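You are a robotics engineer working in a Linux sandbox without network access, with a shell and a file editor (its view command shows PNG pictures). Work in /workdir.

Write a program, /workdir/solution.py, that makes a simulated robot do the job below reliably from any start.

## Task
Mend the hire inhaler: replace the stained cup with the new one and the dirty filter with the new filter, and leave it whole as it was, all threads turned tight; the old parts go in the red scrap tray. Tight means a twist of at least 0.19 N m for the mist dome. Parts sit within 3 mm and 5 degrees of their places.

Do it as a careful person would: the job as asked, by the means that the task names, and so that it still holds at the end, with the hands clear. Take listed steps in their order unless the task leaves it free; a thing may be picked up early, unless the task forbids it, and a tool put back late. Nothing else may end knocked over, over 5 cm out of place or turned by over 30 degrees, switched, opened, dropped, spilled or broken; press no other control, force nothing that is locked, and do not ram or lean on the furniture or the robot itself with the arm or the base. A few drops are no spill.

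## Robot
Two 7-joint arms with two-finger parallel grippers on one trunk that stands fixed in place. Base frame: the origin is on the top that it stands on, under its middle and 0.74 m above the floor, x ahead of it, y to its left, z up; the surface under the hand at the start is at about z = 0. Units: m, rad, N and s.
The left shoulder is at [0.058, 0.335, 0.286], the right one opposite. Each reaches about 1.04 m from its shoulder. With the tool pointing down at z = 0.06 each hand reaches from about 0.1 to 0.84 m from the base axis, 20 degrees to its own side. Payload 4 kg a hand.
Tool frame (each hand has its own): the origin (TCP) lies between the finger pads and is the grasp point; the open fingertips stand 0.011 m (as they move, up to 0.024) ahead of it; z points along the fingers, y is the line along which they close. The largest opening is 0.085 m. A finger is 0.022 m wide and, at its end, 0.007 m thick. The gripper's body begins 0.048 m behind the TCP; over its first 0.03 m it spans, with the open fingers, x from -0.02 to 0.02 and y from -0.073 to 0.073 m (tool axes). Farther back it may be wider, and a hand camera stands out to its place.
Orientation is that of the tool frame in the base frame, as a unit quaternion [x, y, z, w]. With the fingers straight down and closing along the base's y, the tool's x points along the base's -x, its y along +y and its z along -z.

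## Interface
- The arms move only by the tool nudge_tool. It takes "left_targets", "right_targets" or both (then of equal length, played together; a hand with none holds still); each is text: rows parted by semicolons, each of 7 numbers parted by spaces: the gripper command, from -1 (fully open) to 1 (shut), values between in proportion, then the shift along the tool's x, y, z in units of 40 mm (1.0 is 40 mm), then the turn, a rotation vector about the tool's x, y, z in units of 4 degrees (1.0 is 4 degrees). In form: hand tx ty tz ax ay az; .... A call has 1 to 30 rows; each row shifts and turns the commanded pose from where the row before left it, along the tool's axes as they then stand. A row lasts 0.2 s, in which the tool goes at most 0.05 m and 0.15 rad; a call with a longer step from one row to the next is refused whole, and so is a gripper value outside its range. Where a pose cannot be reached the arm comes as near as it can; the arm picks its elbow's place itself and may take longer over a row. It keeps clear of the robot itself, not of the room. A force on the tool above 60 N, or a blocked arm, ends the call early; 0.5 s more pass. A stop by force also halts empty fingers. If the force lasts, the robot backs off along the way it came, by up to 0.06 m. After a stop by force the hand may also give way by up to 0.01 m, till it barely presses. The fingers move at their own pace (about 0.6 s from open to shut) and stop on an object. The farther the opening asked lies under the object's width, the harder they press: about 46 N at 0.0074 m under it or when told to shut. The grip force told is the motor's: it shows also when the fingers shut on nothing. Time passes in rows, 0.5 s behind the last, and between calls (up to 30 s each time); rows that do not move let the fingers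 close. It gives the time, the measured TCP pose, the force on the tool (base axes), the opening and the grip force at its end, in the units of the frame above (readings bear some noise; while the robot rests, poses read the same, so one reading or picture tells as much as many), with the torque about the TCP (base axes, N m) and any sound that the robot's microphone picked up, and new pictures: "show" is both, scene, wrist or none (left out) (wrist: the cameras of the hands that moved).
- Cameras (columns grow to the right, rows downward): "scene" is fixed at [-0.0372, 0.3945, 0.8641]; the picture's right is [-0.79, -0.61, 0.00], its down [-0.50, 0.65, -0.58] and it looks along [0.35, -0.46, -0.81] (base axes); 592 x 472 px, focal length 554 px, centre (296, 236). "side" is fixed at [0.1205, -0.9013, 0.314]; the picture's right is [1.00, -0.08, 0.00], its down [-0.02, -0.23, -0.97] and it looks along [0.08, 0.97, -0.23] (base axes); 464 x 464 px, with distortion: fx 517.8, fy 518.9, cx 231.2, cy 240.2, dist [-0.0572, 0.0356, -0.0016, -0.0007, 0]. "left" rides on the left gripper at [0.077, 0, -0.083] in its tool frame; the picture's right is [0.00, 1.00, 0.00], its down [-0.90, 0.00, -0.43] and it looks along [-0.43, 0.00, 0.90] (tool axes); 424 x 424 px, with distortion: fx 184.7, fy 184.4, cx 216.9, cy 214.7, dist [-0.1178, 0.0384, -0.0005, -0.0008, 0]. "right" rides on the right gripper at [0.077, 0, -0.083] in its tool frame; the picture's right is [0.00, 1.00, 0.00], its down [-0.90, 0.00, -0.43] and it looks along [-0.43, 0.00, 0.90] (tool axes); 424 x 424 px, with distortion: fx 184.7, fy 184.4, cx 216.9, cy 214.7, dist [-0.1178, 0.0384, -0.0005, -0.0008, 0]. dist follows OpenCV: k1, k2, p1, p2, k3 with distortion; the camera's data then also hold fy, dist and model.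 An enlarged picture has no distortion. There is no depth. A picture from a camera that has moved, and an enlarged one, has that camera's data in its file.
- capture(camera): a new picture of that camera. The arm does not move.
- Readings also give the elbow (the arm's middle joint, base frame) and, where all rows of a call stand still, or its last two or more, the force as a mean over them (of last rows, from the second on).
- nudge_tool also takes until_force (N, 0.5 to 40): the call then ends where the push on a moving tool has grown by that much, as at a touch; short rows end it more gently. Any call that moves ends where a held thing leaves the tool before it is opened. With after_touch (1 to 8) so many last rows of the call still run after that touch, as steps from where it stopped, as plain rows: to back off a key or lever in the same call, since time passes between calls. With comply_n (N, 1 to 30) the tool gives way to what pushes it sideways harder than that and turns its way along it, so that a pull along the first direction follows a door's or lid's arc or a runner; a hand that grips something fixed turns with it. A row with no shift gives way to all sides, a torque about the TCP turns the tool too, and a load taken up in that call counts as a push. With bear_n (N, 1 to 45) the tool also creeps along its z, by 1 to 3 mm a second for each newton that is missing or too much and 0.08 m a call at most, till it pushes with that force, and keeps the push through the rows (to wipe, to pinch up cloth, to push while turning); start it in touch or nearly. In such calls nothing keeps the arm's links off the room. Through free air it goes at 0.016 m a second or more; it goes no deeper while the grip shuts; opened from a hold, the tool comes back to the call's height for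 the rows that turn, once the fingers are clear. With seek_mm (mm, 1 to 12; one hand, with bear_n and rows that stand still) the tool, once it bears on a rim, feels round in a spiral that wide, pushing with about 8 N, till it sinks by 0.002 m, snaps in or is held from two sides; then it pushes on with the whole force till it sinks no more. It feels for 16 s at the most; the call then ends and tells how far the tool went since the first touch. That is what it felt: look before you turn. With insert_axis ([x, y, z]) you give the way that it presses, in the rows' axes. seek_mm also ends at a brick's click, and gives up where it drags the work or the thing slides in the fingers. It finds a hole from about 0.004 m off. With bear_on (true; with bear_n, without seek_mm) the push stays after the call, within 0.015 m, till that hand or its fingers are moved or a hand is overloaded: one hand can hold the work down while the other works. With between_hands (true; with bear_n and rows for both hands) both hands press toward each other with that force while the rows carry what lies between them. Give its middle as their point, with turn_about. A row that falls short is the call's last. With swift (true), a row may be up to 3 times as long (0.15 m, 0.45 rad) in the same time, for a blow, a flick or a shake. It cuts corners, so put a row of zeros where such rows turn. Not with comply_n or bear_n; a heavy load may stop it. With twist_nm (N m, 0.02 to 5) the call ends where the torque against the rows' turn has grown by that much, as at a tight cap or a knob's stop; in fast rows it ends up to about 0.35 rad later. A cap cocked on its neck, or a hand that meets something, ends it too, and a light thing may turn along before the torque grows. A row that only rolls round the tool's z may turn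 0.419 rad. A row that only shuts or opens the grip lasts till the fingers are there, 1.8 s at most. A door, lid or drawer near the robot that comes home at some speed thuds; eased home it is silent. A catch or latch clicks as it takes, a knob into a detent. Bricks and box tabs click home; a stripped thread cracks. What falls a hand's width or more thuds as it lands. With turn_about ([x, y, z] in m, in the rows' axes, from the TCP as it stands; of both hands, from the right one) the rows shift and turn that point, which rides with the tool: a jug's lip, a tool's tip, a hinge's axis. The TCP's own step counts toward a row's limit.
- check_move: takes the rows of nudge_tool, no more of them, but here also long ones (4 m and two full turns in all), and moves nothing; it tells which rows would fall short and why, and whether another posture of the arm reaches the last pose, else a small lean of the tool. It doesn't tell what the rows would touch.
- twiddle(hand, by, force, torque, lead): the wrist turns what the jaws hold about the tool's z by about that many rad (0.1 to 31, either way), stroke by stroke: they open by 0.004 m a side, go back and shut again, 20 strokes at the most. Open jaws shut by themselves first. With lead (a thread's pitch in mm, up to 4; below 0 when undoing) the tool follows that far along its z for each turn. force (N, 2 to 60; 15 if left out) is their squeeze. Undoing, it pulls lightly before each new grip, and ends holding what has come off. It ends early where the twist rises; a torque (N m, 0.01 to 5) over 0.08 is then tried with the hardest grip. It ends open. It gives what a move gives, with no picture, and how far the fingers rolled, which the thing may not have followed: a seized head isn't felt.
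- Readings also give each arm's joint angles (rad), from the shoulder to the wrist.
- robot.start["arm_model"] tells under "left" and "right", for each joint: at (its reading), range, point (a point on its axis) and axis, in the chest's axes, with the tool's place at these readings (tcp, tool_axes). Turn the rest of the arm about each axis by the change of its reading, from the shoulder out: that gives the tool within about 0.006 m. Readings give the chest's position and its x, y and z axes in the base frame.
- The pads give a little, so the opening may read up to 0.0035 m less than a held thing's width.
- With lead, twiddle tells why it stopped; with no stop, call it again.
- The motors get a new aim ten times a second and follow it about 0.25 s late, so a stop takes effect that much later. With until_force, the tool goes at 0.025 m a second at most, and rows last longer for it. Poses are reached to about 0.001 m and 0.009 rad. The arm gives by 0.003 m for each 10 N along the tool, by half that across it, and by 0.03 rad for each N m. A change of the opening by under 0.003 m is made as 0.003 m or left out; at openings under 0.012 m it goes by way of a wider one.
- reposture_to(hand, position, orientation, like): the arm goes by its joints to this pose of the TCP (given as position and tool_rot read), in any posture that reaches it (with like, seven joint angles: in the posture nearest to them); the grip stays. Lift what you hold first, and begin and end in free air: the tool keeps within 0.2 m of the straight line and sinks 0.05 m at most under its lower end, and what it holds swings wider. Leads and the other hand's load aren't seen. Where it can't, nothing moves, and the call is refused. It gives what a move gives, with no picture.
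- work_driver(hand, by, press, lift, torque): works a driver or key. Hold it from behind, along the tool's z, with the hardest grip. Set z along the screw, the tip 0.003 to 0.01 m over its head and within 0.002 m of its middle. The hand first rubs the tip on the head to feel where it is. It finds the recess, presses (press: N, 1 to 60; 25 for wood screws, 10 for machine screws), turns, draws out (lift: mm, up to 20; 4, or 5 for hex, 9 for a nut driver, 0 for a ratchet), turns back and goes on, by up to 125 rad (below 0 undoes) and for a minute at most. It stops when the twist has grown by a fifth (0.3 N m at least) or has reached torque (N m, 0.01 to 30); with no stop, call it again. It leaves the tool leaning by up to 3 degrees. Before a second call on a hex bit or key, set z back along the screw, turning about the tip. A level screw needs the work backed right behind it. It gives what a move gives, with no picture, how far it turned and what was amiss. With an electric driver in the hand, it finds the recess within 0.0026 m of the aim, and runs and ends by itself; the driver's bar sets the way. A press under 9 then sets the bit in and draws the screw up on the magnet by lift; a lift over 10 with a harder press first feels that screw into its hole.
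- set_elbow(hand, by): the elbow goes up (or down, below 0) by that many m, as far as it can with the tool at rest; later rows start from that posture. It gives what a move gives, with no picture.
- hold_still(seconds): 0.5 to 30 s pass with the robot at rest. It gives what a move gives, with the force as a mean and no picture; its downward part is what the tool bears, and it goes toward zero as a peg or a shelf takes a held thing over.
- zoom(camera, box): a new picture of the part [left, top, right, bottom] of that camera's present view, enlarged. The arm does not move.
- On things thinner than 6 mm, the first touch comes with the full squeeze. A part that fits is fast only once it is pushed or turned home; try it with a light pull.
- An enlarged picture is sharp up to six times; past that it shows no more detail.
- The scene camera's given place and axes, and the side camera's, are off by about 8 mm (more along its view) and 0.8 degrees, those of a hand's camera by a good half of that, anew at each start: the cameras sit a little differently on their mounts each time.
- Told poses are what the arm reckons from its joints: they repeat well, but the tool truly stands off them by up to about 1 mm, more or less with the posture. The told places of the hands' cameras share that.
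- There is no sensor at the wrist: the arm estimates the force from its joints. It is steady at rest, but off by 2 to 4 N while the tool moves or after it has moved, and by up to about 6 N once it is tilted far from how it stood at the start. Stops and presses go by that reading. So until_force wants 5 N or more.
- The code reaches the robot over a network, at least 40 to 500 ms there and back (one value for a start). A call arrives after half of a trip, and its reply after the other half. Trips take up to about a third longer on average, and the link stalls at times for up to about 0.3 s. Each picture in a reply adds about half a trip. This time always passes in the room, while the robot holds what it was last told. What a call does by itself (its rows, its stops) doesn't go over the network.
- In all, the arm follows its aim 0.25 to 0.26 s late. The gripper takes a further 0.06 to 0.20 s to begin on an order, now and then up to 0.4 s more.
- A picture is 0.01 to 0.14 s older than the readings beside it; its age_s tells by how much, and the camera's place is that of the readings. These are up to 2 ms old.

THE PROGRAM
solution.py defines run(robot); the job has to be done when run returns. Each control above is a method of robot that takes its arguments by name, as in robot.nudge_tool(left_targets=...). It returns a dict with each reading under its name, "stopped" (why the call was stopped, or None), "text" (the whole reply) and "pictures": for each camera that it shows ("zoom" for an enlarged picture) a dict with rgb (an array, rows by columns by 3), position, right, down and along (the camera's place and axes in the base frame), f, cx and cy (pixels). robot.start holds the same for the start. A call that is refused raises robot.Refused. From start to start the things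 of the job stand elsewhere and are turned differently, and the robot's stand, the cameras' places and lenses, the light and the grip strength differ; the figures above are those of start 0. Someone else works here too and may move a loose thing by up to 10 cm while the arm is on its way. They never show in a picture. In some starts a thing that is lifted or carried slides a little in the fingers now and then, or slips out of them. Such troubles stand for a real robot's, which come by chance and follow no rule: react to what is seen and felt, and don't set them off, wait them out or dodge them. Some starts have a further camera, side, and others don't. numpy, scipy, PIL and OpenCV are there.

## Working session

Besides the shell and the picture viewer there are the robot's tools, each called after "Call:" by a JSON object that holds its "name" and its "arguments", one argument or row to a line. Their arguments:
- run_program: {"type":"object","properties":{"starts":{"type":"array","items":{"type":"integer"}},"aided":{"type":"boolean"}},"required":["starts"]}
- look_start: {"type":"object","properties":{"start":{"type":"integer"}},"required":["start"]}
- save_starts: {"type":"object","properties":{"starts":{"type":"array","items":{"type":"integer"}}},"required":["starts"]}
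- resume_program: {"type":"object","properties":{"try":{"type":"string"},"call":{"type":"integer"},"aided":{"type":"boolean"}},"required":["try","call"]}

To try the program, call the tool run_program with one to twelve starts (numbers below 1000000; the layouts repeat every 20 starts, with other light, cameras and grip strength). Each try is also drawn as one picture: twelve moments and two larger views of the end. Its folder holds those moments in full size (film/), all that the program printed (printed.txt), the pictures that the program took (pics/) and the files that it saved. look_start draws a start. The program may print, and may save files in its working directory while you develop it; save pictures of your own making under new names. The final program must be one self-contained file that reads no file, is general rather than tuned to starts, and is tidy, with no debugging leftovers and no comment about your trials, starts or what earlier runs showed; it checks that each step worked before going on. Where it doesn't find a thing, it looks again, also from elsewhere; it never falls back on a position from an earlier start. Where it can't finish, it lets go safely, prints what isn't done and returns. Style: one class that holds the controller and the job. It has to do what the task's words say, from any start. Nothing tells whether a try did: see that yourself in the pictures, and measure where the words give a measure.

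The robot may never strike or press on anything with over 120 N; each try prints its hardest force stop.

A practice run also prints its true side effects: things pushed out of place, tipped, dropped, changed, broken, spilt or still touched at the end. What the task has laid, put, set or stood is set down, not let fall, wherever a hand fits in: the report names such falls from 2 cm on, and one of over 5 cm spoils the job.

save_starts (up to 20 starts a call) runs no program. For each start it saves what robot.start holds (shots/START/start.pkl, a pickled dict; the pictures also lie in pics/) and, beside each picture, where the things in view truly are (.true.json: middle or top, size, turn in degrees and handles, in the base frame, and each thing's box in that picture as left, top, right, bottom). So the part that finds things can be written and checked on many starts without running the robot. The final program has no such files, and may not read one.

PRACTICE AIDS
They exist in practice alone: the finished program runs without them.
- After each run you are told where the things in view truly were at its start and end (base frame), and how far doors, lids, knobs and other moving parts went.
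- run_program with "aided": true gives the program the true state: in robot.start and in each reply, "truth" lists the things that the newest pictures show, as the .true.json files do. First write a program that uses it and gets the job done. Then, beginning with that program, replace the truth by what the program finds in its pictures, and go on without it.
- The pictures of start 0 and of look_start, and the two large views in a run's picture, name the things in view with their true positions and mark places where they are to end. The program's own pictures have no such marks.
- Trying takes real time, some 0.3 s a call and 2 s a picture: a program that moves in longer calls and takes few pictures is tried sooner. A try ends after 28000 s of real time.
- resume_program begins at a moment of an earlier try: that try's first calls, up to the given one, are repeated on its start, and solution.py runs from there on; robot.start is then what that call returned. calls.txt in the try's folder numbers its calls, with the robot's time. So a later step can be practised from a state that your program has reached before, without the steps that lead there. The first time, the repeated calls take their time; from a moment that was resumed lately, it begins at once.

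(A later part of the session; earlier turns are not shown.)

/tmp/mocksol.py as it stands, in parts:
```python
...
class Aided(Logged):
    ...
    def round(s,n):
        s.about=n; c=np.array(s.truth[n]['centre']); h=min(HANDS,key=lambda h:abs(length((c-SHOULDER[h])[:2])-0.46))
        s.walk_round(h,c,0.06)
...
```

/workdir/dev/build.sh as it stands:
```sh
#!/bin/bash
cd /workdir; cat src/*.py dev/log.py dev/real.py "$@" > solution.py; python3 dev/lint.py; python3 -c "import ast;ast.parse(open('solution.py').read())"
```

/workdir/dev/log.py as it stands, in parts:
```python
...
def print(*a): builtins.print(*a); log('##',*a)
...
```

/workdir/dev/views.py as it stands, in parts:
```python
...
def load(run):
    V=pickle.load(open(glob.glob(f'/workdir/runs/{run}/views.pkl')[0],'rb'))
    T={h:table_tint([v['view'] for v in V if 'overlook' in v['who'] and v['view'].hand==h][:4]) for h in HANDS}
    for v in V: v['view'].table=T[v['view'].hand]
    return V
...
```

```bash
cd /workdir && grep -E 'coax|^## ' runs/030_start115/log.txt | sed 's/put_dome_on.take_for_seat.stand_free.aim_at//' | cut -c1-260
```

```text
27 /coax/set_jaws t=608 r p=[0.1473 0.1009 0.3135] y=78.6 l=-11.3 F=[0.2, -2.4, 0.7] T=[0.34, -0.02, -0.1] o=0.0 gf=33.7 q=[0.6, 0.3, -1.0, 1.6, 0.4, 1.2, -0.3]  
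29 /coax/travel t=612 r p=[0.1239 0.0621 0.0748] y=160.2 l=-15.3 F=[1.7, -0.8, 1.4] T=[0.04, 0.26, -0.15] o=0.0 gf=34.0 q=[0.5, 0.9, -1.2, 2.0, 0.9, 0.8, 0.7]  
30 /coax/lower t=615 r p=[0.1242 0.0623 0.0297] y=160.1 l=-15.3 F=[-0.8, -1.5, 0.8] T=[0.2, -0.03, -0.1] o=0.0 gf=33.9 q=[0.5, 1.0, -1.0, 2.0, 1.0, 0.7, 0.7] {'until_force': 6} 
31 /coax t=622 r p=[ 0.0845 -0.0478  0.0297] y=160.2 l=-15.3 F=[-1.9, -1.2, -0.1] T=[0.18, -0.08, -0.25] o=0.0 gf=33.6 q=[0.6, 0.8, -0.9, 2.4, 1.2, 0.4, 0.4] {'until_force': 8} 
32 /coax t=623 r p=[ 0.0811 -0.0588  0.0296] y=160.2 l=-15.3 F=[-1.3, -0.7, -0.3] T=[0.18, 0.01, -0.07] o=0.0 gf=34.4 q=[0.6, 0.8, -0.9, 2.4, 1.2, 0.3, 0.3] {'until_force': 8} 
33 /coax t=625 r p=[0.1252 0.0644 0.03  ] y=160.2 l=-15.3 F=[-1.1, -0.8, -0.2] T=[0.09, -0.25, -0.27] o=0.0 gf=33.9 q=[0.5, 1.0, -1.0, 2.0, 1.0, 0.7, 0.7]  
34 /coax/rise t=626 r p=[0.1255 0.064  0.0751] y=160.1 l=-15.2 F=[0.9, -0.1, 0.5] T=[0.0, 0.23, -0.32] o=0.0 gf=33.6 q=[0.5, 0.9, -1.2, 2.0, 0.9, 0.8, 0.7]  
## Trouble: neither hand could get at the mist dome.
75 /coax/set_jaws t=720 l p=[ 0.0653 -0.0652  0.1802] y=22.5 l=20.2 F=[-0.5, -0.9, -1.9] T=[0.3, -0.06, -0.27] o=0.0 gf=37.3 q=[1.1, 0.3, -0.2, 2.0, -0.4, 0.8, -1.4]  
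77 /coax/travel t=725 l p=[-0.0416 -0.0956  0.0738] y=-80.3 l=15.2 F=[1.5, -1.4, -0.8] T=[0.28, 0.0, -0.08] o=0.0 gf=37.0 q=[1.5, 0.8, -0.4, 1.6, 0.2, 1.1, -0.6]  
78 /coax/lower t=728 l p=[-0.0417 -0.0956  0.0296] y=-80.3 l=15.1 F=[0.8, -1.1, -1.4] T=[0.05, 0.07, 0.03] o=0.0 gf=37.6 q=[1.5, 0.9, -0.4, 1.6, 0.3, 1.0, -0.6] {'until_force': 6} 
79 /coax t=733 l p=[ 0.0493 -0.08    0.0298] y=-80.3 l=15.1 F=[-0.3, 0.4, -1.9] T=[-0.07, -0.09, -0.03] o=0.0 gf=37.8 q=[1.3, 0.9, -0.4, 1.7, 0.3, 0.9, -0.5] {'until_force': 8} 
80 /coax t=735 l p=[-0.042  -0.0957  0.0294] y=-80.1 l=15.1 F=[-0.1, -0.5, -1.6] T=[0.28, -0.08, -0.05] o=0.0 gf=37.6 q=[1.5, 0.9, -0.4, 1.6, 0.3, 1.0, -0.6]  
81 /coax/rise t=737 l p=[-0.042  -0.0965  0.075 ] y=-80.3 l=15.0 F=[0.0, -0.9, -1.9] T=[0.29, 0.03, -0.37] o=0.0 gf=37.5 q=[1.5, 0.8, -0.5, 1.6, 0.2, 1.1, -0.6]  
## Trouble: neither hand could get at the mist dome.
## The mist dome took a twist of 0.59 N m.
## REAL 477 CPU 102
```

```bash
cd /workdir && dev/build.sh dev/drop.py
```

```text
unused run
```

Call:
{"name": "run_program", "arguments": {
  "starts": [105,108,117,110,202,206,207,209,211,213,218,219],
  "aided": true
}}

```text
start 105: the program ran to its end; ended at 1263 s after 720 calls; force stops 0; side effects: none; picture: runs/031_start105/film.png
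truly, at the start (base frame, m): new cup middle [0.257, 0.345, 0.019], turned -111.0 degrees; new filter middle [0.125, 0.191, 0.014], turned 92.0 degrees; mist dome middle [0.334, 0.132, 0.09], turned -85.0 degrees; mouthpiece middle [0.334, 0.132, 0.126], turned -85.0 degrees; filter cap middle [0.344, 0.027, 0.071], turned -85.0 degrees; stained cup middle [0.334, 0.132, 0.071], turned -85.0 degrees; red scrap tray top [0.198, -0.209, 0.004], turned -99.0 degrees; leaflet middle [0.538, 0.223, 0.133], turned -85.0 degrees; hire inhaler middle [0.333, 0.086, 0.037], turned -85.0 degrees; sea salt spray box middle [0.58, 0.526, 0.075], turned -89.0 degrees; sea salt spray box middle [0.567, 0.61, 0.075], turned -82.0 degrees
truly, at the end (base frame, m): new cup middle [0.334, 0.132, 0.071], turned -42.0 degrees; new filter middle [0.343, 0.028, 0.066], turned -155.0 degrees; mist dome middle [0.334, 0.132, 0.09], turned 39.0 degrees; mouthpiece middle [0.334, 0.132, 0.126], turned 39.0 degrees; filter cap middle [0.343, 0.027, 0.071], turned 169.0 degrees; stained cup middle [0.206, -0.183, 0.023], turned -51.0 degrees; dirty filter middle [0.194, -0.234, 0.018], turned -114.0 degrees; red scrap tray top [0.198, -0.211, 0.004], turned -99.0 degrees; sea salt spray box middle [0.567, 0.61, 0.075], turned -82.0 degrees; sea salt spray box middle [0.58, 0.526, 0.075], turned -89.0 degrees; wash bottle middle [0.643, -0.338, 0.105], turned -110.0 degrees; box of nitrile gloves middle [0.662, -0.662, 0.033], turned -81.0 degrees; leaflet middle [0.538, 0.223, 0.133], turned -85.0 degrees; pouring frame middle [0.428, -0.844, 0.005], turned -87.0 degrees
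DROPS ['new filter', 'stained cup', 'filter cap', 'mist dome']
Trouble: the mist dome slipped out of the fingers.
Trouble: the stained cup slipped out of the fingers.
Trouble: the filter cap slipped out of the fingers.
Trouble: the new cup is not where it was.
The mist dome took a twist of 1.08 N m.
Trouble: the new filter slipped out of the fingers.
The inhaler is mended.
REAL 1597 CPU 249

start 108: the program ran to its end; ended at 1012 s after 643 calls; force stops 0; side effects: none; picture: runs/031_start108/film.png
truly, at the start (base frame, m): new cup middle [0.263, 0.368, 0.019], turned -115.0 degrees; new filter middle [0.16, 0.307, 0.014], turned -168.0 degrees; mist dome middle [0.341, 0.117, 0.09], turned -91.0 degrees; mouthpiece middle [0.341, 0.117, 0.126], turned -91.0 degrees; filter cap middle [0.339, 0.012, 0.071], turned -91.0 degrees; stained cup middle [0.341, 0.117, 0.071], turned -91.0 degrees; red scrap tray top [0.358, -0.24, 0.004], turned -104.0 degrees; leaflet middle [0.549, 0.167, 0.133], turned -93.0 degrees; hire inhaler middle [0.336, 0.072, 0.037], turned -91.0 degrees; scrap tray middle [0.358, -0.24, 0.014], turned -104.0 degrees; sea salt spray box middle [0.63, 0.481, 0.075], turned -95.0 degrees; wash bottle middle [0.596, -0.384, 0.105], turned -116.0 degrees
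truly, at the end (base frame, m): new cup middle [0.342, 0.117, 0.071], turned 26.0 degrees; new filter middle [0.339, 0.012, 0.066], turned 170.0 degrees; mist dome middle [0.342, 0.117, 0.09], turned -179.0 degrees; mouthpiece middle [0.342, 0.117, 0.126], turned -179.0 degrees; filter cap middle [0.339, 0.012, 0.071], turned 22.0 degrees; stained cup middle [0.366, -0.219, 0.023], turned -112.0 degrees; dirty filter middle [0.353, -0.267, 0.013], turned 100.0 degrees; red scrap tray top [0.358, -0.24, 0.004], turned -104.0 degrees; sea salt spray box middle [0.626, 0.566, 0.075], turned -88.0 degrees; sea salt spray box middle [0.63, 0.481, 0.075], turned -95.0 degrees; wash bottle middle [0.596, -0.384, 0.105], turned -116.0 degrees; box of nitrile gloves middle [0.579, -0.708, 0.033], turned -87.0 degrees; leaflet middle [0.533, 0.889, 0.133], turned 179.0 degrees
DROPS ['new filter', 'new cup', 'dirty filter', 'filter cap']
Trouble: the filter cap slipped out of the fingers.
Trouble: the new cup slipped out of the fingers.
The mist dome took a twist of 0.63 N m.
Trouble: the dirty filter slipped out of the fingers.
Trouble: the new filter slipped out of the fingers.
The inhaler is mended.
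REAL 1269 CPU 170

start 117: the program ran to its end; ended at 1709 s after 848 calls; force stops 0; side effects: none; picture: runs/031_start117/film.png
truly, at the start (base frame, m): new cup middle [0.318, 0.281, 0.019], turned -149.0 degrees; new filter middle [0.4, 0.254, 0.014], turned 51.0 degrees; mist dome middle [0.316, 0.149, 0.09], turned -83.0 degrees; mouthpiece middle [0.316, 0.149, 0.126], turned -83.0 degrees; filter cap middle [0.329, 0.045, 0.071], turned -83.0 degrees; stained cup middle [0.316, 0.149, 0.071], turned -83.0 degrees; red scrap tray top [0.297, -0.204, 0.004], turned -115.0 degrees; leaflet middle [0.559, 0.13, 0.133], turned -83.0 degrees; sea salt spray box middle [0.548, 0.551, 0.075], turned -87.0 degrees; hire inhaler middle [0.316, 0.104, 0.037], turned -83.0 degrees; sea salt spray box middle [0.531, 0.635, 0.075], turned -80.0 degrees; scrap tray middle [0.297, -0.204, 0.014], turned -115.0 degrees
truly, at the end (base frame, m): new cup middle [0.316, 0.149, 0.071], turned -153.0 degrees; new filter middle [0.329, 0.046, 0.066], turned -53.0 degrees; mist dome middle [0.316, 0.149, 0.09], turned 116.0 degrees; mouthpiece middle [0.316, 0.149, 0.126], turned 116.0 degrees; filter cap middle [0.329, 0.045, 0.071], turned 149.0 degrees; stained cup middle [0.311, -0.183, 0.023], turned -112.0 degrees; dirty filter middle [0.285, -0.224, 0.018], turned -73.0 degrees; red scrap tray top [0.297, -0.204, 0.004], turned -115.0 degrees; box of nitrile gloves middle [0.671, -0.633, 0.033], turned -79.0 degrees; wash bottle middle [0.64, -0.31, 0.105], turned -108.0 degrees; pouring frame middle [0.444, -0.823, 0.005], turned -85.0 degrees; tip plate middle [0.354, -0.834, 0.007], turned -80.0 degrees
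DROPS ['new filter', 'new cup', 'filter cap', 'mist dome']
Trouble: the mist dome slipped out of the fingers.
Trouble: the filter cap slipped out of the fingers.
Trouble: the new cup slipped out of the fingers.
The mist dome took a twist of 0.56 N m.
Trouble: the new filter slipped out of the fingers.
Trouble: the new filter is not where it was.
Trouble: the new filter is not where it was.
The inhaler is mended.
REAL 1874 CPU 277

start 110: the program ran to its end; ended at 1684 s after 773 calls; force stops 0; side effects: hi filter old was dropped, not set down; picture: runs/031_start110/film.png
truly, at the start (base frame, m): new cup middle [0.063, 0.126, 0.019], turned -2.0 degrees; new filter middle [0.078, -0.037, 0.014], turned -16.0 degrees; mist dome middle [0.221, 0.015, 0.09], turned -45.0 degrees; mouthpiece middle [0.221, 0.015, 0.126], turned -45.0 degrees; filter cap middle [0.295, -0.059, 0.071], turned -45.0 degrees; stained cup middle [0.221, 0.015, 0.071], turned -45.0 degrees; red scrap tray top [0.335, -0.337, 0.004], turned -10.0 degrees; leaflet middle [0.36, 0.153, 0.133], turned -39.0 degrees; scrap tray middle [0.335, -0.337, 0.014], turned -10.0 degrees; hire inhaler middle [0.249, -0.02, 0.037], turned -45.0 degrees; wash bottle middle [0.758, -0.15, 0.105], turned -70.0 degrees
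truly, at the end (base frame, m): new cup middle [0.221, 0.015, 0.071], turned 175.0 degrees; new filter middle [0.296, -0.059, 0.066], turned -34.0 degrees; mist dome middle [0.221, 0.015, 0.09], turned -35.0 degrees; mouthpiece middle [0.221, 0.015, 0.126], turned -35.0 degrees; filter cap middle [0.295, -0.059, 0.071], turned -6.0 degrees; stained cup middle [0.361, -0.34, 0.023], turned -75.0 degrees; dirty filter middle [0.293, -0.355, 0.013], turned 3.0 degrees; red scrap tray top [0.335, -0.337, 0.004], turned -10.0 degrees; sea salt spray box middle [0.16, 0.476, 0.075], turned -49.0 degrees; scrap tray middle [0.335, -0.337, 0.014], turned -10.0 degrees; sea salt spray box middle [0.096, 0.532, 0.075], turned -42.0 degrees
DROPS ['new cup', 'mist dome', 'dirty filter', 'new filter']
Trouble: the mist dome slipped out of the fingers.
Trouble: the new cup slipped out of the fingers.
The mist dome took a twist of 0.56 N m.
Trouble: the dirty filter slipped out of the fingers.
Trouble: the new filter slipped out of the fingers.
Trouble: the new filter is not where it was.
The inhaler is mended.
REAL 1851 CPU 257

start 202: the program ran to its end; ended at 1331 s after 675 calls; force stops 0; side effects: none; picture: runs/031_start202/film.png
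truly, at the start (base frame, m): new cup middle [0.281, 0.27, 0.019], turned 178.0 degrees; new filter middle [0.257, 0.325, 0.014], turned 113.0 degrees; mist dome middle [0.281, 0.108, 0.09], turned -78.0 degrees; mouthpiece middle [0.281, 0.108, 0.126], turned -78.0 degrees; filter cap middle [0.302, 0.005, 0.071], turned -78.0 degrees; stained cup middle [0.281, 0.108, 0.071], turned -78.0 degrees; red scrap tray top [0.196, -0.203, 0.004], turned -46.0 degrees; sea salt spray box middle [0.483, 0.527, 0.075], turned -82.0 degrees; sea salt spray box middle [0.46, 0.609, 0.075], turned -75.0 degrees; leaflet middle [0.507, 0.169, 0.133], turned -78.0 degrees; hire inhaler middle [0.285, 0.063, 0.037], turned -78.0 degrees; wash bottle middle [0.639, -0.325, 0.105], turned -103.0 degrees
truly, at the end (base frame, m): new cup middle [0.281, 0.109, 0.071], turned 167.0 degrees; new filter middle [0.302, 0.005, 0.066], turned -126.0 degrees; mist dome middle [0.281, 0.108, 0.09], turned -102.0 degrees; mouthpiece middle [0.281, 0.108, 0.126], turned -102.0 degrees; filter cap middle [0.302, 0.005, 0.071], turned 58.0 degrees; stained cup middle [0.18, -0.188, 0.023], turned -109.0 degrees; dirty filter middle [0.217, -0.221, 0.018], turned -52.0 degrees; red scrap tray top [0.196, -0.203, 0.004], turned -46.0 degrees; sea salt spray box middle [0.483, 0.527, 0.075], turned -82.0 degrees; sea salt spray box middle [0.46, 0.609, 0.075], turned -75.0 degrees; wash bottle middle [0.639, -0.325, 0.105], turned -103.0 degrees; box of nitrile gloves middle [0.694, -0.645, 0.033], turned -74.0 degrees
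DROPS ['dirty filter', 'mist dome', 'new filter', 'filter cap']
Trouble: the mist dome slipped out of the fingers.
Trouble: the filter cap slipped out of the fingers.
The mist dome took a twist of 0.61 N m.
Trouble: the dirty filter slipped out of the fingers.
Trouble: the new filter is not where it was.
Trouble: the new filter slipped out of the fingers.
The inhaler is mended.
REAL 1572 CPU 194

start 206: the program ran to its end; ended at 1217 s after 733 calls; force stops 0; side effects: none; picture: runs/031_start206/film.png
truly, at the start (base frame, m): new cup middle [0.236, 0.03, 0.019], turned -2.0 degrees; new filter middle [0.44, 0.249, 0.014], turned -70.0 degrees; mist dome middle [0.38, -0.033, 0.09], turned -92.0 degrees; mouthpiece middle [0.38, -0.033, 0.126], turned -92.0 degrees; filter cap middle [0.377, -0.138, 0.071], turned -92.0 degrees; stained cup middle [0.38, -0.033, 0.071], turned -92.0 degrees; red scrap tray top [0.253, -0.3, 0.004], turned -89.0 degrees; leaflet middle [0.583, -0.069, 0.133], turned -99.0 degrees; hire inhaler middle [0.373, -0.078, 0.037], turned -92.0 degrees; scrap tray middle [0.253, -0.3, 0.014], turned -89.0 degrees
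truly, at the end (base frame, m): new cup middle [0.381, -0.032, 0.071], turned -11.0 degrees; new filter middle [0.377, -0.137, 0.066], turned 61.0 degrees; mist dome middle [0.381, -0.032, 0.09], turned 145.0 degrees; mouthpiece middle [0.381, -0.032, 0.126], turned 145.0 degrees; filter cap middle [0.378, -0.137, 0.071], turned -86.0 degrees; stained cup middle [0.25, -0.268, 0.023], turned -98.0 degrees; dirty filter middle [0.25, -0.324, 0.018], turned -122.0 degrees; red scrap tray top [0.254, -0.301, 0.004], turned -89.0 degrees; wash bottle middle [0.629, -0.537, 0.105], turned -117.0 degrees; leaflet middle [0.578, 0.738, 0.133], turned 178.0 degrees; scrap tray middle [0.254, -0.301, 0.014], turned -89.0 degrees
DROPS ['filter cap', 'mist dome', 'stained cup', 'new filter']
Trouble: the mist dome slipped out of the fingers.
Trouble: the stained cup slipped out of the fingers.
Trouble: the filter cap slipped out of the fingers.
Trouble: something is in the way of the mist dome.
Trouble: something is in the way of the mist dome.
Trouble: something is in the way of the mist dome.
Trouble: something is in the way of the mist dome.
The mist dome took a twist of 0.64 N m.
Trouble: the new filter slipped out of the fingers.
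The inhaler is mended.
REAL 1568 CPU 234

start 207: the program ran to its end; ended at 1432 s after 785 calls; force stops 0; side effects: none; picture: runs/031_start207/film.png
truly, at the start (base frame, m): new cup middle [0.322, 0.211, 0.019], turned 177.0 degrees; new filter middle [0.219, 0.026, 0.014], turned -50.0 degrees; mist dome middle [0.314, 0.074, 0.09], turned -75.0 degrees; mouthpiece middle [0.314, 0.074, 0.126], turned -75.0 degrees; filter cap middle [0.341, -0.028, 0.071], turned -75.0 degrees; stained cup middle [0.314, 0.074, 0.071], turned -75.0 degrees; red scrap tray top [0.37, -0.248, 0.004], turned -98.0 degrees; leaflet middle [0.55, 0.07, 0.133], turned -71.0 degrees; sea salt spray box middle [0.49, 0.503, 0.075], turned -79.0 degrees; scrap tray middle [0.37, -0.248, 0.014], turned -98.0 degrees; sea salt spray box middle [0.463, 0.584, 0.075], turned -72.0 degrees; hire inhaler middle [0.32, 0.029, 0.037], turned -75.0 degrees; wash bottle middle [0.697, -0.338, 0.105], turned -100.0 degrees
truly, at the end (base frame, m): new cup middle [0.315, 0.073, 0.071], turned 155.0 degrees; new filter middle [0.341, -0.028, 0.066], turned -40.0 degrees; mist dome middle [0.314, 0.074, 0.09], turned -164.0 degrees; mouthpiece middle [0.314, 0.074, 0.126], turned -164.0 degrees; filter cap middle [0.341, -0.028, 0.071], turned -52.0 degrees; stained cup middle [0.378, -0.225, 0.022], turned 120.0 degrees; dirty filter middle [0.366, -0.27, 0.018], turned 143.0 degrees; red scrap tray top [0.371, -0.248, 0.004], turned -98.0 degrees; sea salt spray box middle [0.463, 0.584, 0.075], turned -72.0 degrees; sea salt spray box middle [0.49, 0.503, 0.075], turned -79.0 degrees; wash bottle middle [0.697, -0.338, 0.105], turned -100.0 degrees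; leaflet middle [0.283, 0.869, 0.133], turned -165.0 degrees
DROPS ['new cup', 'stained cup', 'filter cap', 'new filter']
Trouble: the stained cup slipped out of the fingers.
Trouble: the filter cap slipped out of the fingers.
Trouble: the new cup slipped out of the fingers.
The mist dome took a twist of 0.46 N m.
Trouble: the new filter slipped out of the fingers.
Trouble: the filter cap slipped out of the fingers.
The inhaler is mended.
REAL 1721 CPU 260

start 209: the program ran to its end; ended at 1146 s after 618 calls; force stops 0; side effects: none; picture: runs/031_start209/film.png
truly, at the start (base frame, m): new cup middle [0.367, 0.222, 0.019], turned -113.0 degrees; new filter middle [0.453, 0.241, 0.014], turned -42.0 degrees; mist dome middle [0.39, 0.112, 0.09], turned -91.0 degrees; mouthpiece middle [0.39, 0.112, 0.126], turned -91.0 degrees; filter cap middle [0.389, 0.007, 0.071], turned -91.0 degrees; stained cup middle [0.39, 0.112, 0.071], turned -91.0 degrees; red scrap tray top [0.395, -0.18, 0.004], turned -77.0 degrees; scrap tray middle [0.395, -0.18, 0.014], turned -77.0 degrees; hire inhaler middle [0.385, 0.067, 0.037], turned -91.0 degrees; leaflet middle [0.624, 0.124, 0.133], turned -91.0 degrees; sea salt spray box middle [0.675, 0.479, 0.075], turned -95.0 degrees; sea salt spray box middle [0.67, 0.564, 0.075], turned -88.0 degrees; wash bottle middle [0.65, -0.387, 0.105], turned -116.0 degrees
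truly, at the end (base frame, m): new cup middle [0.39, 0.111, 0.071], turned -82.0 degrees; new filter middle [0.388, 0.006, 0.066], turned 93.0 degrees; mist dome middle [0.39, 0.111, 0.09], turned -133.0 degrees; mouthpiece middle [0.389, 0.109, 0.128], turned -134.0 degrees; filter cap middle [0.389, 0.006, 0.071], turned 50.0 degrees; stained cup middle [0.402, -0.206, 0.023], turned -145.0 degrees; dirty filter middle [0.385, -0.155, 0.013], turned -10.0 degrees; red scrap tray top [0.395, -0.179, 0.004], turned -77.0 degrees; sea salt spray box middle [0.67, 0.564, 0.075], turned -88.0 degrees; sea salt spray box middle [0.675, 0.479, 0.075], turned -95.0 degrees; wash bottle middle [0.65, -0.387, 0.105], turned -116.0 degrees; box of nitrile gloves middle [0.637, -0.711, 0.033], turned -87.0 degrees
DROPS ['stained cup', 'mist dome', 'new filter', 'dirty filter']
Trouble: the mist dome slipped out of the fingers.
Trouble: the stained cup slipped out of the fingers.
The mist dome took a twist of 0.88 N m.
Trouble: the dirty filter slipped out of the fingers.
Trouble: the new filter slipped out of the fingers.
The inhaler is mended.
REAL 1326 CPU 153

start 211: the program ran to its end; ended at 2231 s after 1138 calls; force stops 0; side effects: none; picture: runs/031_start211/film.png
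truly, at the start (base frame, m): new cup middle [0.429, -0.056, 0.019], turned -120.0 degrees; new filter middle [0.278, 0.151, 0.014], turned -54.0 degrees; mist dome middle [0.379, 0.134, 0.09], turned -86.0 degrees; mouthpiece middle [0.379, 0.134, 0.126], turned -86.0 degrees; filter cap middle [0.386, 0.029, 0.071], turned -86.0 degrees; stained cup middle [0.379, 0.134, 0.071], turned -86.0 degrees; red scrap tray top [0.442, -0.236, 0.004], turned -87.0 degrees; scrap tray middle [0.442, -0.236, 0.014], turned -87.0 degrees; leaflet middle [0.615, 0.147, 0.133], turned -86.0 degrees; hire inhaler middle [0.377, 0.089, 0.037], turned -86.0 degrees; wash bottle middle [0.675, -0.344, 0.105], turned -111.0 degrees; sea salt spray box middle [0.635, 0.521, 0.075], turned -90.0 degrees; sea salt spray box middle [0.624, 0.606, 0.075], turned -83.0 degrees
truly, at the end (base frame, m): new cup middle [0.379, 0.133, 0.071], turned -35.0 degrees; new filter middle [0.444, -0.261, 0.018], turned 5.0 degrees; mist dome middle [0.379, 0.134, 0.09], turned -169.0 degrees; mouthpiece middle [0.379, 0.134, 0.126], turned -169.0 degrees; filter cap middle [0.239, 0.008, 0.016], turned -143.0 degrees; stained cup middle [0.437, -0.211, 0.023], turned -86.0 degrees; dirty filter middle [0.389, 0.02, 0.078], turned -85.0 degrees; red scrap tray top [0.442, -0.236, 0.004], turned -87.0 degrees; sea salt spray box middle [0.624, 0.606, 0.075], turned -83.0 degrees; sea salt spray box middle [0.635, 0.521, 0.075], turned -90.0 degrees; wash bottle middle [0.675, -0.344, 0.105], turned -111.0 degrees; box of nitrile gloves middle [0.686, -0.668, 0.033], turned -82.0 degrees; pouring frame middle [0.447, -0.844, 0.005], turned -88.0 degrees
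DROPS ['new cup', 'filter cap', 'dirty filter', 'new filter']
Trouble: the filter cap slipped out of the fingers.
Trouble: the new cup slipped out of the fingers.
The mist dome took a twist of 0.96 N m.
Trouble: the dirty filter slipped out of the fingers.
Trouble: the new filter is not where it was.
Trouble: the new filter is not to be found.
Trouble: the new filter is not to be found.
Trouble: the new filter is not to be found.
Trouble: the new filter is not to be found.
Trouble: the new filter is not to be found.
Trouble: the new filter is not to be found.
Trouble: the new filter is not to be found.
Not done: fitting the new filter; pressing the filter cap on; a last look at the dirty filter; a last look at the stained cup.
REAL 2395 CPU 448

start 213: the program ran to its end; ended at 1320 s after 722 calls; force stops 0; side effects: none; picture: runs/031_start213/film.png
truly, at the start (base frame, m): new cup middle [0.18, 0.309, 0.019], turned -11.0 degrees; new filter middle [0.112, 0.179, 0.014], turned -103.0 degrees; mist dome middle [0.24, 0.08, 0.09], turned -59.0 degrees; mouthpiece middle [0.24, 0.08, 0.126], turned -59.0 degrees; filter cap middle [0.294, -0.01, 0.071], turned -59.0 degrees; stained cup middle [0.24, 0.08, 0.071], turned -59.0 degrees; red scrap tray top [0.253, -0.273, 0.004], turned -56.0 degrees; leaflet middle [0.457, 0.134, 0.133], turned -55.0 degrees; hire inhaler middle [0.259, 0.039, 0.037], turned -59.0 degrees; wash bottle middle [0.721, -0.211, 0.105], turned -84.0 degrees; sea salt spray box middle [0.293, 0.541, 0.075], turned -63.0 degrees; scrap tray middle [0.253, -0.273, 0.014], turned -56.0 degrees
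truly, at the end (base frame, m): new cup middle [0.241, 0.08, 0.071], turned -125.0 degrees; new filter middle [0.294, -0.011, 0.066], turned -103.0 degrees; mist dome middle [0.24, 0.08, 0.09], turned -112.0 degrees; mouthpiece middle [0.24, 0.08, 0.126], turned -112.0 degrees; filter cap middle [0.294, -0.01, 0.071], turned 40.0 degrees; stained cup middle [0.245, -0.256, 0.023], turned -105.0 degrees; dirty filter middle [0.27, -0.301, 0.013], turned 20.0 degrees; red scrap tray top [0.253, -0.273, 0.004], turned -56.0 degrees; sea salt spray box middle [0.293, 0.541, 0.075], turned -63.0 degrees; sea salt spray box middle [0.244, 0.611, 0.075], turned -56.0 degrees
DROPS ['new cup', 'stained cup', 'mist dome', 'dirty filter']
Trouble: the mist dome slipped out of the fingers.
Trouble: the stained cup slipped out of the fingers.
Trouble: the new cup slipped out of the fingers.
Trouble: the new cup is not where it was.
The mist dome took a twist of 0.93 N m.
Trouble: the dirty filter slipped out of the fingers.
The inhaler is mended.
REAL 1627 CPU 238

start 218: the program ran to its end; ended at 967 s after 615 calls; force stops 0; side effects: none; picture: runs/031_start218/film.png
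truly, at the start (base frame, m): new cup middle [0.104, 0.084, 0.019], turned -69.0 degrees; new filter middle [0.237, 0.229, 0.014], turned -169.0 degrees; mist dome middle [0.293, 0.054, 0.09], turned -77.0 degrees; mouthpiece middle [0.293, 0.054, 0.126], turned -77.0 degrees; filter cap middle [0.318, -0.048, 0.071], turned -77.0 degrees; stained cup middle [0.293, 0.054, 0.071], turned -77.0 degrees; red scrap tray top [0.436, -0.227, 0.004], turned -75.0 degrees; leaflet middle [0.505, 0.11, 0.133], turned -76.0 degrees; sea salt spray box middle [0.481, 0.479, 0.075], turned -81.0 degrees; scrap tray middle [0.436, -0.227, 0.014], turned -75.0 degrees; sea salt spray box middle [0.455, 0.56, 0.075], turned -74.0 degrees; hire inhaler middle [0.299, 0.009, 0.037], turned -77.0 degrees; wash bottle middle [0.666, -0.367, 0.105], turned -102.0 degrees
truly, at the end (base frame, m): new cup middle [0.294, 0.054, 0.071], turned -92.0 degrees; new filter middle [0.318, -0.048, 0.066], turned 171.0 degrees; mist dome middle [0.293, 0.054, 0.09], turned -100.0 degrees; mouthpiece middle [0.293, 0.054, 0.126], turned -100.0 degrees; filter cap middle [0.318, -0.048, 0.071], turned -59.0 degrees; stained cup middle [0.441, -0.251, 0.023], turned -142.0 degrees; dirty filter middle [0.43, -0.203, 0.013], turned 160.0 degrees; red scrap tray top [0.436, -0.227, 0.004], turned -75.0 degrees; sea salt spray box middle [0.455, 0.56, 0.075], turned -74.0 degrees; sea salt spray box middle [0.481, 0.479, 0.075], turned -81.0 degrees; wash bottle middle [0.666, -0.367, 0.105], turned -102.0 degrees; leaflet middle [0.283, 0.849, 0.133], turned -167.0 degrees
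DROPS ['mist dome', 'filter cap', 'dirty filter', 'stained cup']
Trouble: the mist dome slipped out of the fingers.
Trouble: the stained cup slipped out of the fingers.
Trouble: the filter cap slipped out of the fingers.
The mist dome took a twist of 0.61 N m.
Trouble: the dirty filter slipped out of the fingers.
The inhaler is mended.
REAL 1209 CPU 148

start 219: the program ran to its end; ended at 1333 s after 694 calls; force stops 0; side effects: none; picture: runs/031_start219/film.png
truly, at the start (base frame, m): new cup middle [0.324, 0.218, 0.019], turned -11.0 degrees; new filter middle [0.353, 0.058, 0.014], turned 44.0 degrees; mist dome middle [0.395, -0.035, 0.09], turned -90.0 degrees; mouthpiece middle [0.395, -0.035, 0.126], turned -90.0 degrees; filter cap middle [0.394, -0.14, 0.071], turned -90.0 degrees; stained cup middle [0.395, -0.035, 0.071], turned -90.0 degrees; red scrap tray top [0.307, -0.306, 0.004], turned -92.0 degrees; leaflet middle [0.577, 0.05, 0.133], turned -88.0 degrees; hire inhaler middle [0.389, -0.08, 0.037], turned -90.0 degrees; scrap tray middle [0.307, -0.306, 0.014], turned -92.0 degrees; sea salt spray box middle [0.679, 0.333, 0.075], turned -94.0 degrees
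truly, at the end (base frame, m): new cup middle [0.395, -0.035, 0.071], turned 76.0 degrees; new filter middle [0.394, -0.14, 0.066], turned -13.0 degrees; mist dome middle [0.395, -0.035, 0.09], turned 148.0 degrees; mouthpiece middle [0.395, -0.035, 0.126], turned 148.0 degrees; filter cap middle [0.394, -0.14, 0.071], turned -28.0 degrees; stained cup middle [0.309, -0.284, 0.023], turned -172.0 degrees; dirty filter middle [0.309, -0.336, 0.018], turned -26.0 degrees; red scrap tray top [0.307, -0.306, 0.004], turned -92.0 degrees; wash bottle middle [0.655, -0.533, 0.105], turned -115.0 degrees; leaflet middle [0.576, 0.74, 0.133], turned 180.0 degrees; sea salt spray box middle [0.673, 0.418, 0.075], turned -87.0 degrees; box of nitrile gloves middle [0.145, 0.632, 0.033], turned 174.0 degrees; scrap tray middle [0.307, -0.306, 0.014], turned -92.0 degrees; sea salt spray box middle [0.679, 0.333, 0.075], turned -94.0 degrees
DROPS ['new cup', 'filter cap', 'dirty filter', 'new filter']
Trouble: the filter cap slipped out of the fingers.
Trouble: the new cup slipped out of the fingers.
Trouble: the left hand finds no clear way.
Trouble: the left hand finds no clear way.
Trouble: the new cup is not where it was.
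The mist dome took a twist of 1.04 N m.
Trouble: the dirty filter slipped out of the fingers.
Trouble: the new filter slipped out of the fingers.
The inhaler is mended.
REAL 1583 CPU 221
```

```bash
cd /workdir && echo 209; grep -nE '^## |heard' runs/031_start209/log.txt | sed -E 's/ p=\[/ [/; s/ y=.*heard/ heard/' | cut -c1-220; echo 211; grep -nE '^## ' runs/031_start211/log.txt | head -20 | cut -c1-200; echo 206; grep -nE '^## ' runs/031_start206/log.txt | cut -c1-200; echo 110;  grep -nE '^## ' runs/031_start110/log.txt | cut -c1-200
```

```text
209
1:## DROPS ['stained cup', 'mist dome', 'new filter', 'dirty filter']
96:116 take_dome_off/park/is_bare/peer/travel t=230 l [0.2124 0.0815 0.1751] heard: thud']
97:## DROP mist dome [0.2124 0.0815 0.1751]
99:## Trouble: the mist dome slipped out of the fingers.
133:## FOUND mist dome (array([0.223, 0.085, 0.028]), array([0., 0., 1.])) true ([0.223, 0.085, 0.028], 0)
147:## DROP stained cup [ 0.3935 -0.0278  0.1599]
149:## Trouble: the stained cup slipped out of the fingers.
199:## FOUND stained cup (array([ 0.396, -0.004,  0.105]), array([0., 0., 1.])) true ([0.396, -0.004, 0.105], 0)
245:279 take_cap_off/comes_off t=559 r [0.3916 0.0024 0.091 ] heard: pop']
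337:## The mist dome took a twist of 0.88 N m.
354:## DROP dirty filter [ 0.3836 -0.0227  0.1632]
356:## Trouble: the dirty filter slipped out of the fingers.
391:## FOUND dirty filter (array([ 0.381, -0.024,  0.059]), array([-0.25, -0.97,  0.01])) true ([0.381, -0.024, 0.061], 90)
432:474 install/insert/measure_seat/peer/travel t=900 l [0.3782 0.182  0.2382] heard: thud']
433:## DROP new filter [0.3782 0.182  0.2382]
435:## Trouble: the new filter slipped out of the fingers.
468:## FOUND new filter (array([0.372, 0.202, 0.009]), array([-0.08,  1.  ,  0.01])) true ([0.372, 0.203, 0.009], 90)
548:594 put_cap_on t=1110 l [0.3894 0.0052 0.1096] heard: snap']
571:## The inhaler is mended.
572:## REAL 1326 CPU 153
211
1:## DROPS ['new cup', 'filter cap', 'dirty filter', 'new filter']
155:## DROP filter cap [ 0.3024 -0.006   0.1489]
157:## Trouble: the filter cap slipped out of the fingers.
189:## FOUND filter cap (array([0.24 , 0.008, 0.016]), array([-0., -0., -1.])) true ([0.239, 0.008, 0.016], 180)
203:## DROP new cup [ 0.4287 -0.0556  0.1195]
205:## Trouble: the new cup slipped out of the fingers.
239:## FOUND new cup (array([ 0.267, -0.224,  0.018]), array([-0.84,  0.54, -0.03])) true ([0.267, -0.223, 0.018], 90)
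339:## The mist dome took a twist of 0.96 N m.
360:## DROP dirty filter [0.3895 0.0206 0.1616]
362:## Trouble: the dirty filter slipped out of the fingers.
395:## FOUND dirty filter (array([0.277, 0.152, 0.014]), array([0., 0., 1.])) true ([0.389, 0.02, 0.078], 0)
423:## Trouble: the new filter is not where it was.
503:## FOUND new filter None true ([0.444, -0.261, 0.018], 0)
504:## Trouble: the new filter is not to be found.
584:## FOUND new filter None true ([0.444, -0.261, 0.018], 0)
585:## Trouble: the new filter is not to be found.
665:## FOUND new filter None true ([0.444, -0.261, 0.018], 0)
666:## Trouble: the new filter is not to be found.
743:## FOUND new filter None true ([0.444, -0.261, 0.018], 0)
744:## Trouble: the new filter is not to be found.
206
1:## DROPS ['filter cap', 'mist dome', 'stained cup', 'new filter']
98:## DROP mist dome [0.3133 0.1584 0.1765]
100:## Trouble: the mist dome slipped out of the fingers.
134:## FOUND mist dome (array([0.163, 0.042, 0.031]), array([-0.77, -0.57, -0.28])) true ([0.161, 0.041, 0.03], 107)
153:## DROP stained cup [ 0.3687 -0.0579  0.1549]
155:## Trouble: the stained cup slipped out of the fingers.
194:## FOUND stained cup (array([ 0.374, -0.048,  0.093]), array([0., 0., 1.])) true ([0.374, -0.048, 0.093], 0)
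248:## DROP filter cap [ 0.3373 -0.1286  0.1505]
250:## Trouble: the filter cap slipped out of the fingers.
282:## FOUND filter cap (array([ 0.331, -0.125,  0.066]), array([0., 0., 1.])) true ([0.331, -0.124, 0.068], 0)
350:## Trouble: something is in the way of the mist dome.
359:## Trouble: something is in the way of the mist dome.
368:## Trouble: something is in the way of the mist dome.
377:## Trouble: something is in the way of the mist dome.
457:## The mist dome took a twist of 0.64 N m.
502:## DROP new filter [ 0.3394 -0.0189  0.2056]
504:## Trouble: the new filter slipped out of the fingers.
573:## FOUND new filter (array([0.358, 0.008, 0.059]), array([0.61, 0.79, 0.04])) true ([0.359, 0.009, 0.061], 90)
673:## The inhaler is mended.
674:## REAL 1568 CPU 234
110
1:## DROPS ['new cup', 'mist dome', 'dirty filter', 'new filter']
97:## DROP mist dome [ 0.1139 -0.0657  0.1151]
99:## Trouble: the mist dome slipped out of the fingers.
133:## FOUND mist dome (array([ 0.148, -0.302,  0.031]), array([ 0.96,  0.15, -0.26])) true ([0.15, -0.302, 0.029], 106)
211:## DROP new cup [0.1021 0.0886 0.1527]
213:## Trouble: the new cup slipped out of the fingers.
247:## FOUND new cup (array([0.019, 0.155, 0.019]), array([-0., -0., -1.])) true ([0.063, 0.126, 0.019], 0)
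396:## The mist dome took a twist of 0.56 N m.
417:## DROP dirty filter [ 0.2917 -0.2874  0.1741]
419:## Trouble: the dirty filter slipped out of the fingers.
452:## FOUND dirty filter (array([ 0.293, -0.355,  0.013]), array([-0.04,  1.  ,  0.04])) true ([0.293, -0.355, 0.013], 90)
468:## DROP new filter [ 0.2643 -0.014   0.1809]
470:## Trouble: the new filter slipped out of the fingers.
534:## FOUND new filter (array([ 0.261, -0.018,  0.064]), array([0., 0., 1.])) true ([0.262, -0.017, 0.066], 0)
542:## Trouble: the new filter is not where it was.
610:## FOUND new filter (array([ 0.261, -0.017,  0.064]), array([0., 0., 1.])) true ([0.262, -0.017, 0.066], 0)
702:## The inhaler is mended.
703:## REAL 1851 CPU 257
```

View /workdir/runs/031_start209/film.png

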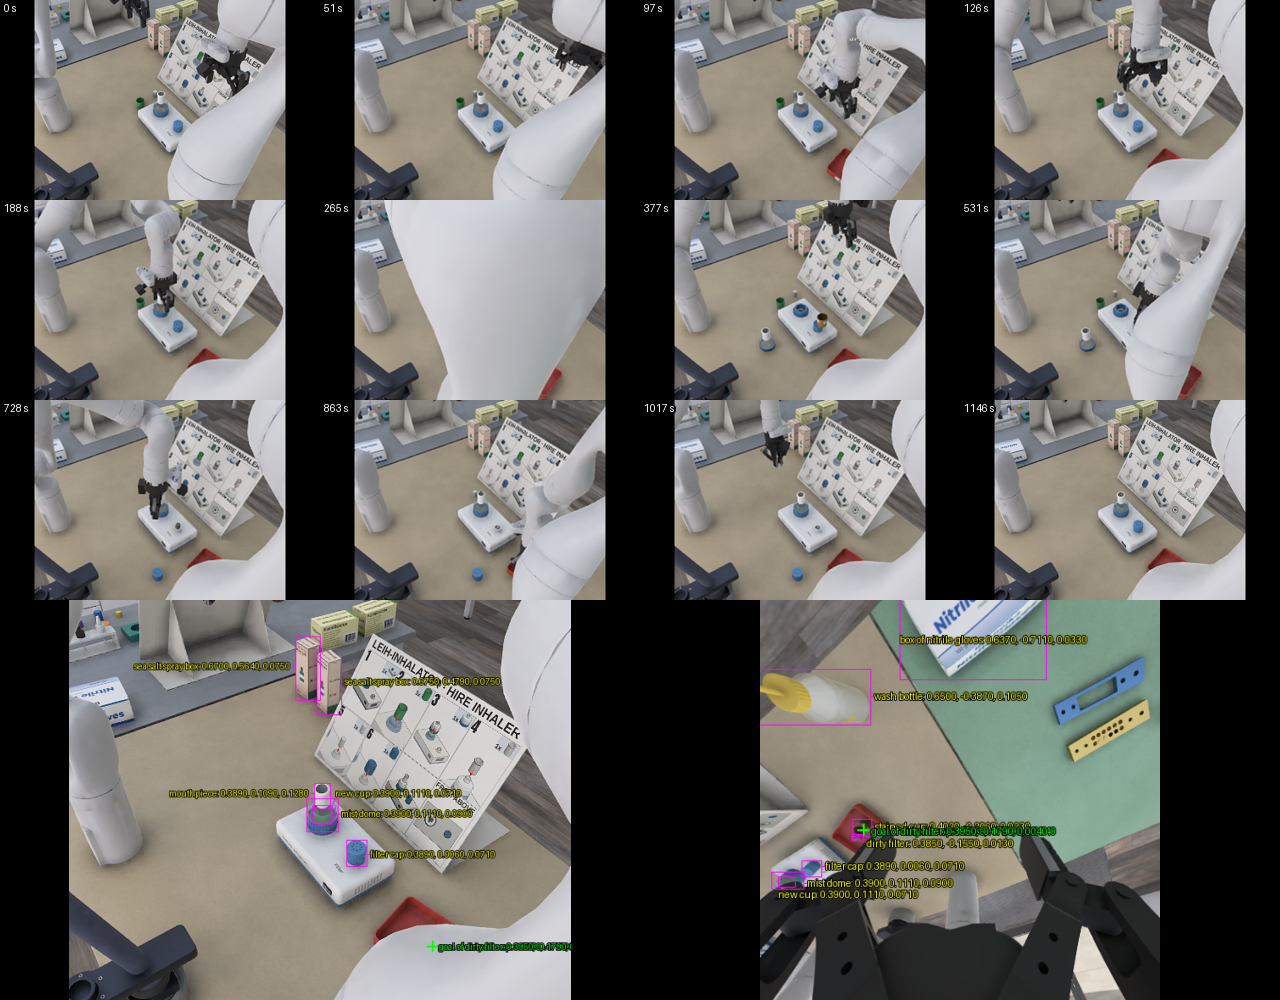

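```bash
cd /workdir/dev && cat > t_mouth.py <<'EOF'
import pickle,glob,sys,numpy as np
for f in sorted(glob.glob('/workdir/runs/%s/views.pkl'%sys.argv[1])):
    V=pickle.load(open(f,'rb')); out=[]
    for i,v in enumerate(V):
        if 'mouthpiece' in v['fresh'] and 'mist dome' in v['fresh']:
            m,d=v['truth']['mouthpiece'],v['truth']['mist dome']
            dist=np.linalg.norm(np.subtract(m['centre'],d['centre']))
            if abs(dist-0.036)>0.0016 or abs(m['tilt']-d['tilt'])>1: out.append((i,v['n'],round(dist,4),m['tilt'],d['tilt']))
    print(f.split('/')[3],len(out),out[:2],out[-1:],flush=True)
EOF
export OMP_NUM_THREADS=1; python3 t_mouth.py '031*' ; python3 t_mouth.py '02[468]*' | grep -v ' 0 \['; sed -n 340,378p ../runs/031_start206/log.txt | sed -E 's/ T=\[[^]]*\]//; s/ q=\[[^]]*\]//; s/put_dome_on.take_for_seat.//' | cut -c1-200
```

```text
031_start105 0 [] []
031_start108 0 [] []
031_start110 0 [] []
031_start117 0 [] []
031_start202 0 [] []
031_start206 0 [] []
031_start207 0 [] []
031_start209 19 [(107, 517, np.float64(0.0381), 8, 0), (108, 521, np.float64(0.0381), 8, 0)] [(125, 616, np.float64(0.0381), 7, 0)]
031_start211 0 [] []
031_start213 0 [] []
031_start218 0 [] []
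031_start219 0 [] []
026_start103 241 [(101, 503, np.float64(0.0365), 105, 107), (102, 507, np.float64(0.0365), 105, 107)] [(351, 1695, np.float64(0.037), 2, 0)]
028_start101 14 [(125, 632, np.float64(0.037), 2, 0), (126, 643, np.float64(0.037), 2, 0)] [(138, 709, np.float64(0.037), 2, 0)]
381 stand_free/grasp/lower t=644 r p=[0.1653 0.0434 0.0416] y=36.7 l=-0.1 F=[-0.6, -1.1, 0.7] o=0.0691 gf=0.1 {'until_force': 7} 
382 stand_free/grasp/set_jaws t=646 r p=[0.1655 0.0432 0.0414] y=36.7 l=-0.1 F=[-0.6, -1.3, 0.9] o=0.0552 gf=42.4  
383 stand_free/lift/rise t=647 r p=[0.1659 0.0435 0.054 ] y=36.6 l=-0.2 F=[-0.1, 1.0, 0.7] o=0.0552 gf=42.4  
385 stand_free/park/is_bare/peer/travel t=652 r p=[0.2376 0.1    0.0904] y=180.0 l=0.2 F=[0.0, -1.1, 6.4] o=0.0552 gf=43.0  
386    picture 83 stand_free/park/is_bare/peer
388 stand_free/park/set_down/travel t=654 r p=[0.1619 0.1001 0.0802] y=179.8 l=0.3 F=[0.8, 0.1, 2.3] o=0.0552 gf=42.8  
389 stand_free/park/set_down t=655 r p=[0.1613 0.0998 0.074 ] y=179.9 l=0.5 F=[-1.0, -0.1, 4.5] o=0.0552 gf=42.5  
390 stand_free/park/set_down/lower t=657 r p=[0.1619 0.0999 0.0577] y=179.9 l=0.7 F=[-1.3, 0.0, 1.8] o=0.0552 gf=42.4 {'until_force': 6} ["stopped in row 6 (right hand): the force on the tool changed 
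391 stand_free/park/set_down/lower/gives_way t=658 r p=[0.1624 0.1002 0.0577] y=179.9 l=0.2 F=[-1.5, -1.7, 7.8] o=0.0552 gf=42.4  
392 stand_free/park/set_down/lower/ease t=659 r p=[0.1624 0.1005 0.0578] y=179.8 l=0.2 F=[-0.9, -1.0, 2.1] o=0.0552 gf=42.3  
## Trouble: something is in the way of the mist dome.
393 let_go/rise t=660 r p=[0.1627 0.0994 0.0984] y=179.8 l=0.2 F=[0.2, -0.6, 0.8] o=0.0552 gf=42.8  
395 let_go/park/is_bare/peer/travel t=662 r p=[0.2367 0.1004 0.0874] y=179.8 l=0.1 F=[0.6, -0.6, -0.1] o=0.0552 gf=43.0  
396    picture 84 let_go/park/is_bare/peer
398 let_go/park/set_down/travel t=664 r p=[0.1626 0.1    0.0812] y=179.9 l=0.3 F=[0.8, -1.2, -0.1] o=0.0552 gf=42.2  
399 let_go/park/set_down t=665 r p=[0.1627 0.1001 0.0726] y=179.9 l=0.2 F=[1.2, -0.5, 0.2] o=0.0552 gf=42.6  
400 let_go/park/set_down/lower t=667 r p=[0.1624 0.1    0.0574] y=-179.8 l=0.5 F=[0.2, -0.6, 0.7] o=0.0552 gf=42.4 {'until_force': 6} ["stopped in row 6 (right hand): the force on the tool changed by 
401 let_go/park/set_down/lower/gives_way t=668 r p=[0.162  0.1002 0.0573] y=-179.8 l=0.7 F=[-0.3, -2.1, 7.2] o=0.0552 gf=42.3  
402 let_go/park/set_down/lower/ease t=669 r p=[0.1621 0.1002 0.0574] y=-179.8 l=0.5 F=[0.2, -0.5, 1.0] o=0.0552 gf=42.4  
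## Trouble: something is in the way of the mist dome.
403 let_go/rise t=670 r p=[0.1625 0.1    0.0977] y=-179.8 l=0.5 F=[-0.4, -0.1, 0.3] o=0.0552 gf=42.6  
405 let_go/park/is_bare/peer/travel t=672 r p=[0.2369 0.1001 0.0876] y=-179.8 l=0.5 F=[-0.9, -0.3, 0.2] o=0.0552 gf=42.2  
406    picture 85 let_go/park/is_bare/peer
408 let_go/park/set_down/travel t=674 r p=[0.1622 0.0998 0.081 ] y=-179.8 l=0.5 F=[1.3, 0.0, 1.8] o=0.0552 gf=41.9  
409 let_go/park/set_down t=675 r p=[0.1616 0.0999 0.0728] y=-179.8 l=0.5 F=[0.6, -0.3, 0.7] o=0.0552 gf=42.2  
410 let_go/park/set_down/lower t=676 r p=[0.1618 0.0999 0.0572] y=-179.8 l=0.5 F=[1.2, -0.2, 2.0] o=0.0552 gf=43.0 {'until_force': 6} ["stopped in row 6 (right hand): the force on the tool changed by 
411 let_go/park/set_down/lower/gives_way t=678 r p=[0.1616 0.1001 0.0571] y=-179.8 l=0.7 F=[1.0, -1.6, 8.2] o=0.0552 gf=42.8  
412 let_go/park/set_down/lower/ease t=678 r p=[0.1618 0.1001 0.0572] y=-179.8 l=0.5 F=[1.6, -0.1, 2.0] o=0.0552 gf=42.4  
## Trouble: something is in the way of the mist dome.
413 let_go/rise t=680 r p=[0.1618 0.1001 0.0976] y=-179.8 l=0.5 F=[0.3, -0.7, 0.8] o=0.0552 gf=42.4  
415 let_go/park/is_bare/peer/travel t=682 r p=[0.2376 0.0998 0.0871] y=179.8 l=0.3 F=[-0.1, -0.1, 0.1] o=0.0552 gf=42.1  
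416    picture 86 let_go/park/is_bare/peer
418 let_go/park/set_down/travel t=684 r p=[0.1618 0.0995 0.0813] y=179.8 l=0.5 F=[0.6, -0.7, 0.5] o=0.0552 gf=42.6  
419 let_go/park/set_down t=684 r p=[0.1615 0.1001 0.0732] y=179.8 l=0.3 F=[0.8, -0.6, -0.2] o=0.0552 gf=42.2  
420 let_go/park/set_down/lower t=686 r p=[0.1617 0.1004 0.0571] y=179.8 l=0.3 F=[-0.3, 0.4, 1.7] o=0.0552 gf=42.6 {'until_force': 6} ["stopped in row 6 (right hand): the force on the tool changed by a
421 let_go/park/set_down/lower/gives_way t=687 r p=[0.1615 0.1006 0.0571] y=179.7 l=0.6 F=[-0.5, -1.1, 7.9] o=0.0552 gf=42.4  
422 let_go/park/set_down/lower/ease t=688 r p=[0.1617 0.1005 0.0571] y=179.8 l=0.3 F=[0.1, 0.1, 1.3] o=0.0552 gf=42.4  
## Trouble: something is in the way of the mist dome.
423 unload/lower t=689 r p=[0.1616 0.1005 0.0571] y=179.8 l=0.3 F=[0.4, -0.4, 2.4] o=0.0552 gf=41.8 {'until_force': 6} ["stopped in row 2 (right hand): the force on the tool changed by as much as was 
```

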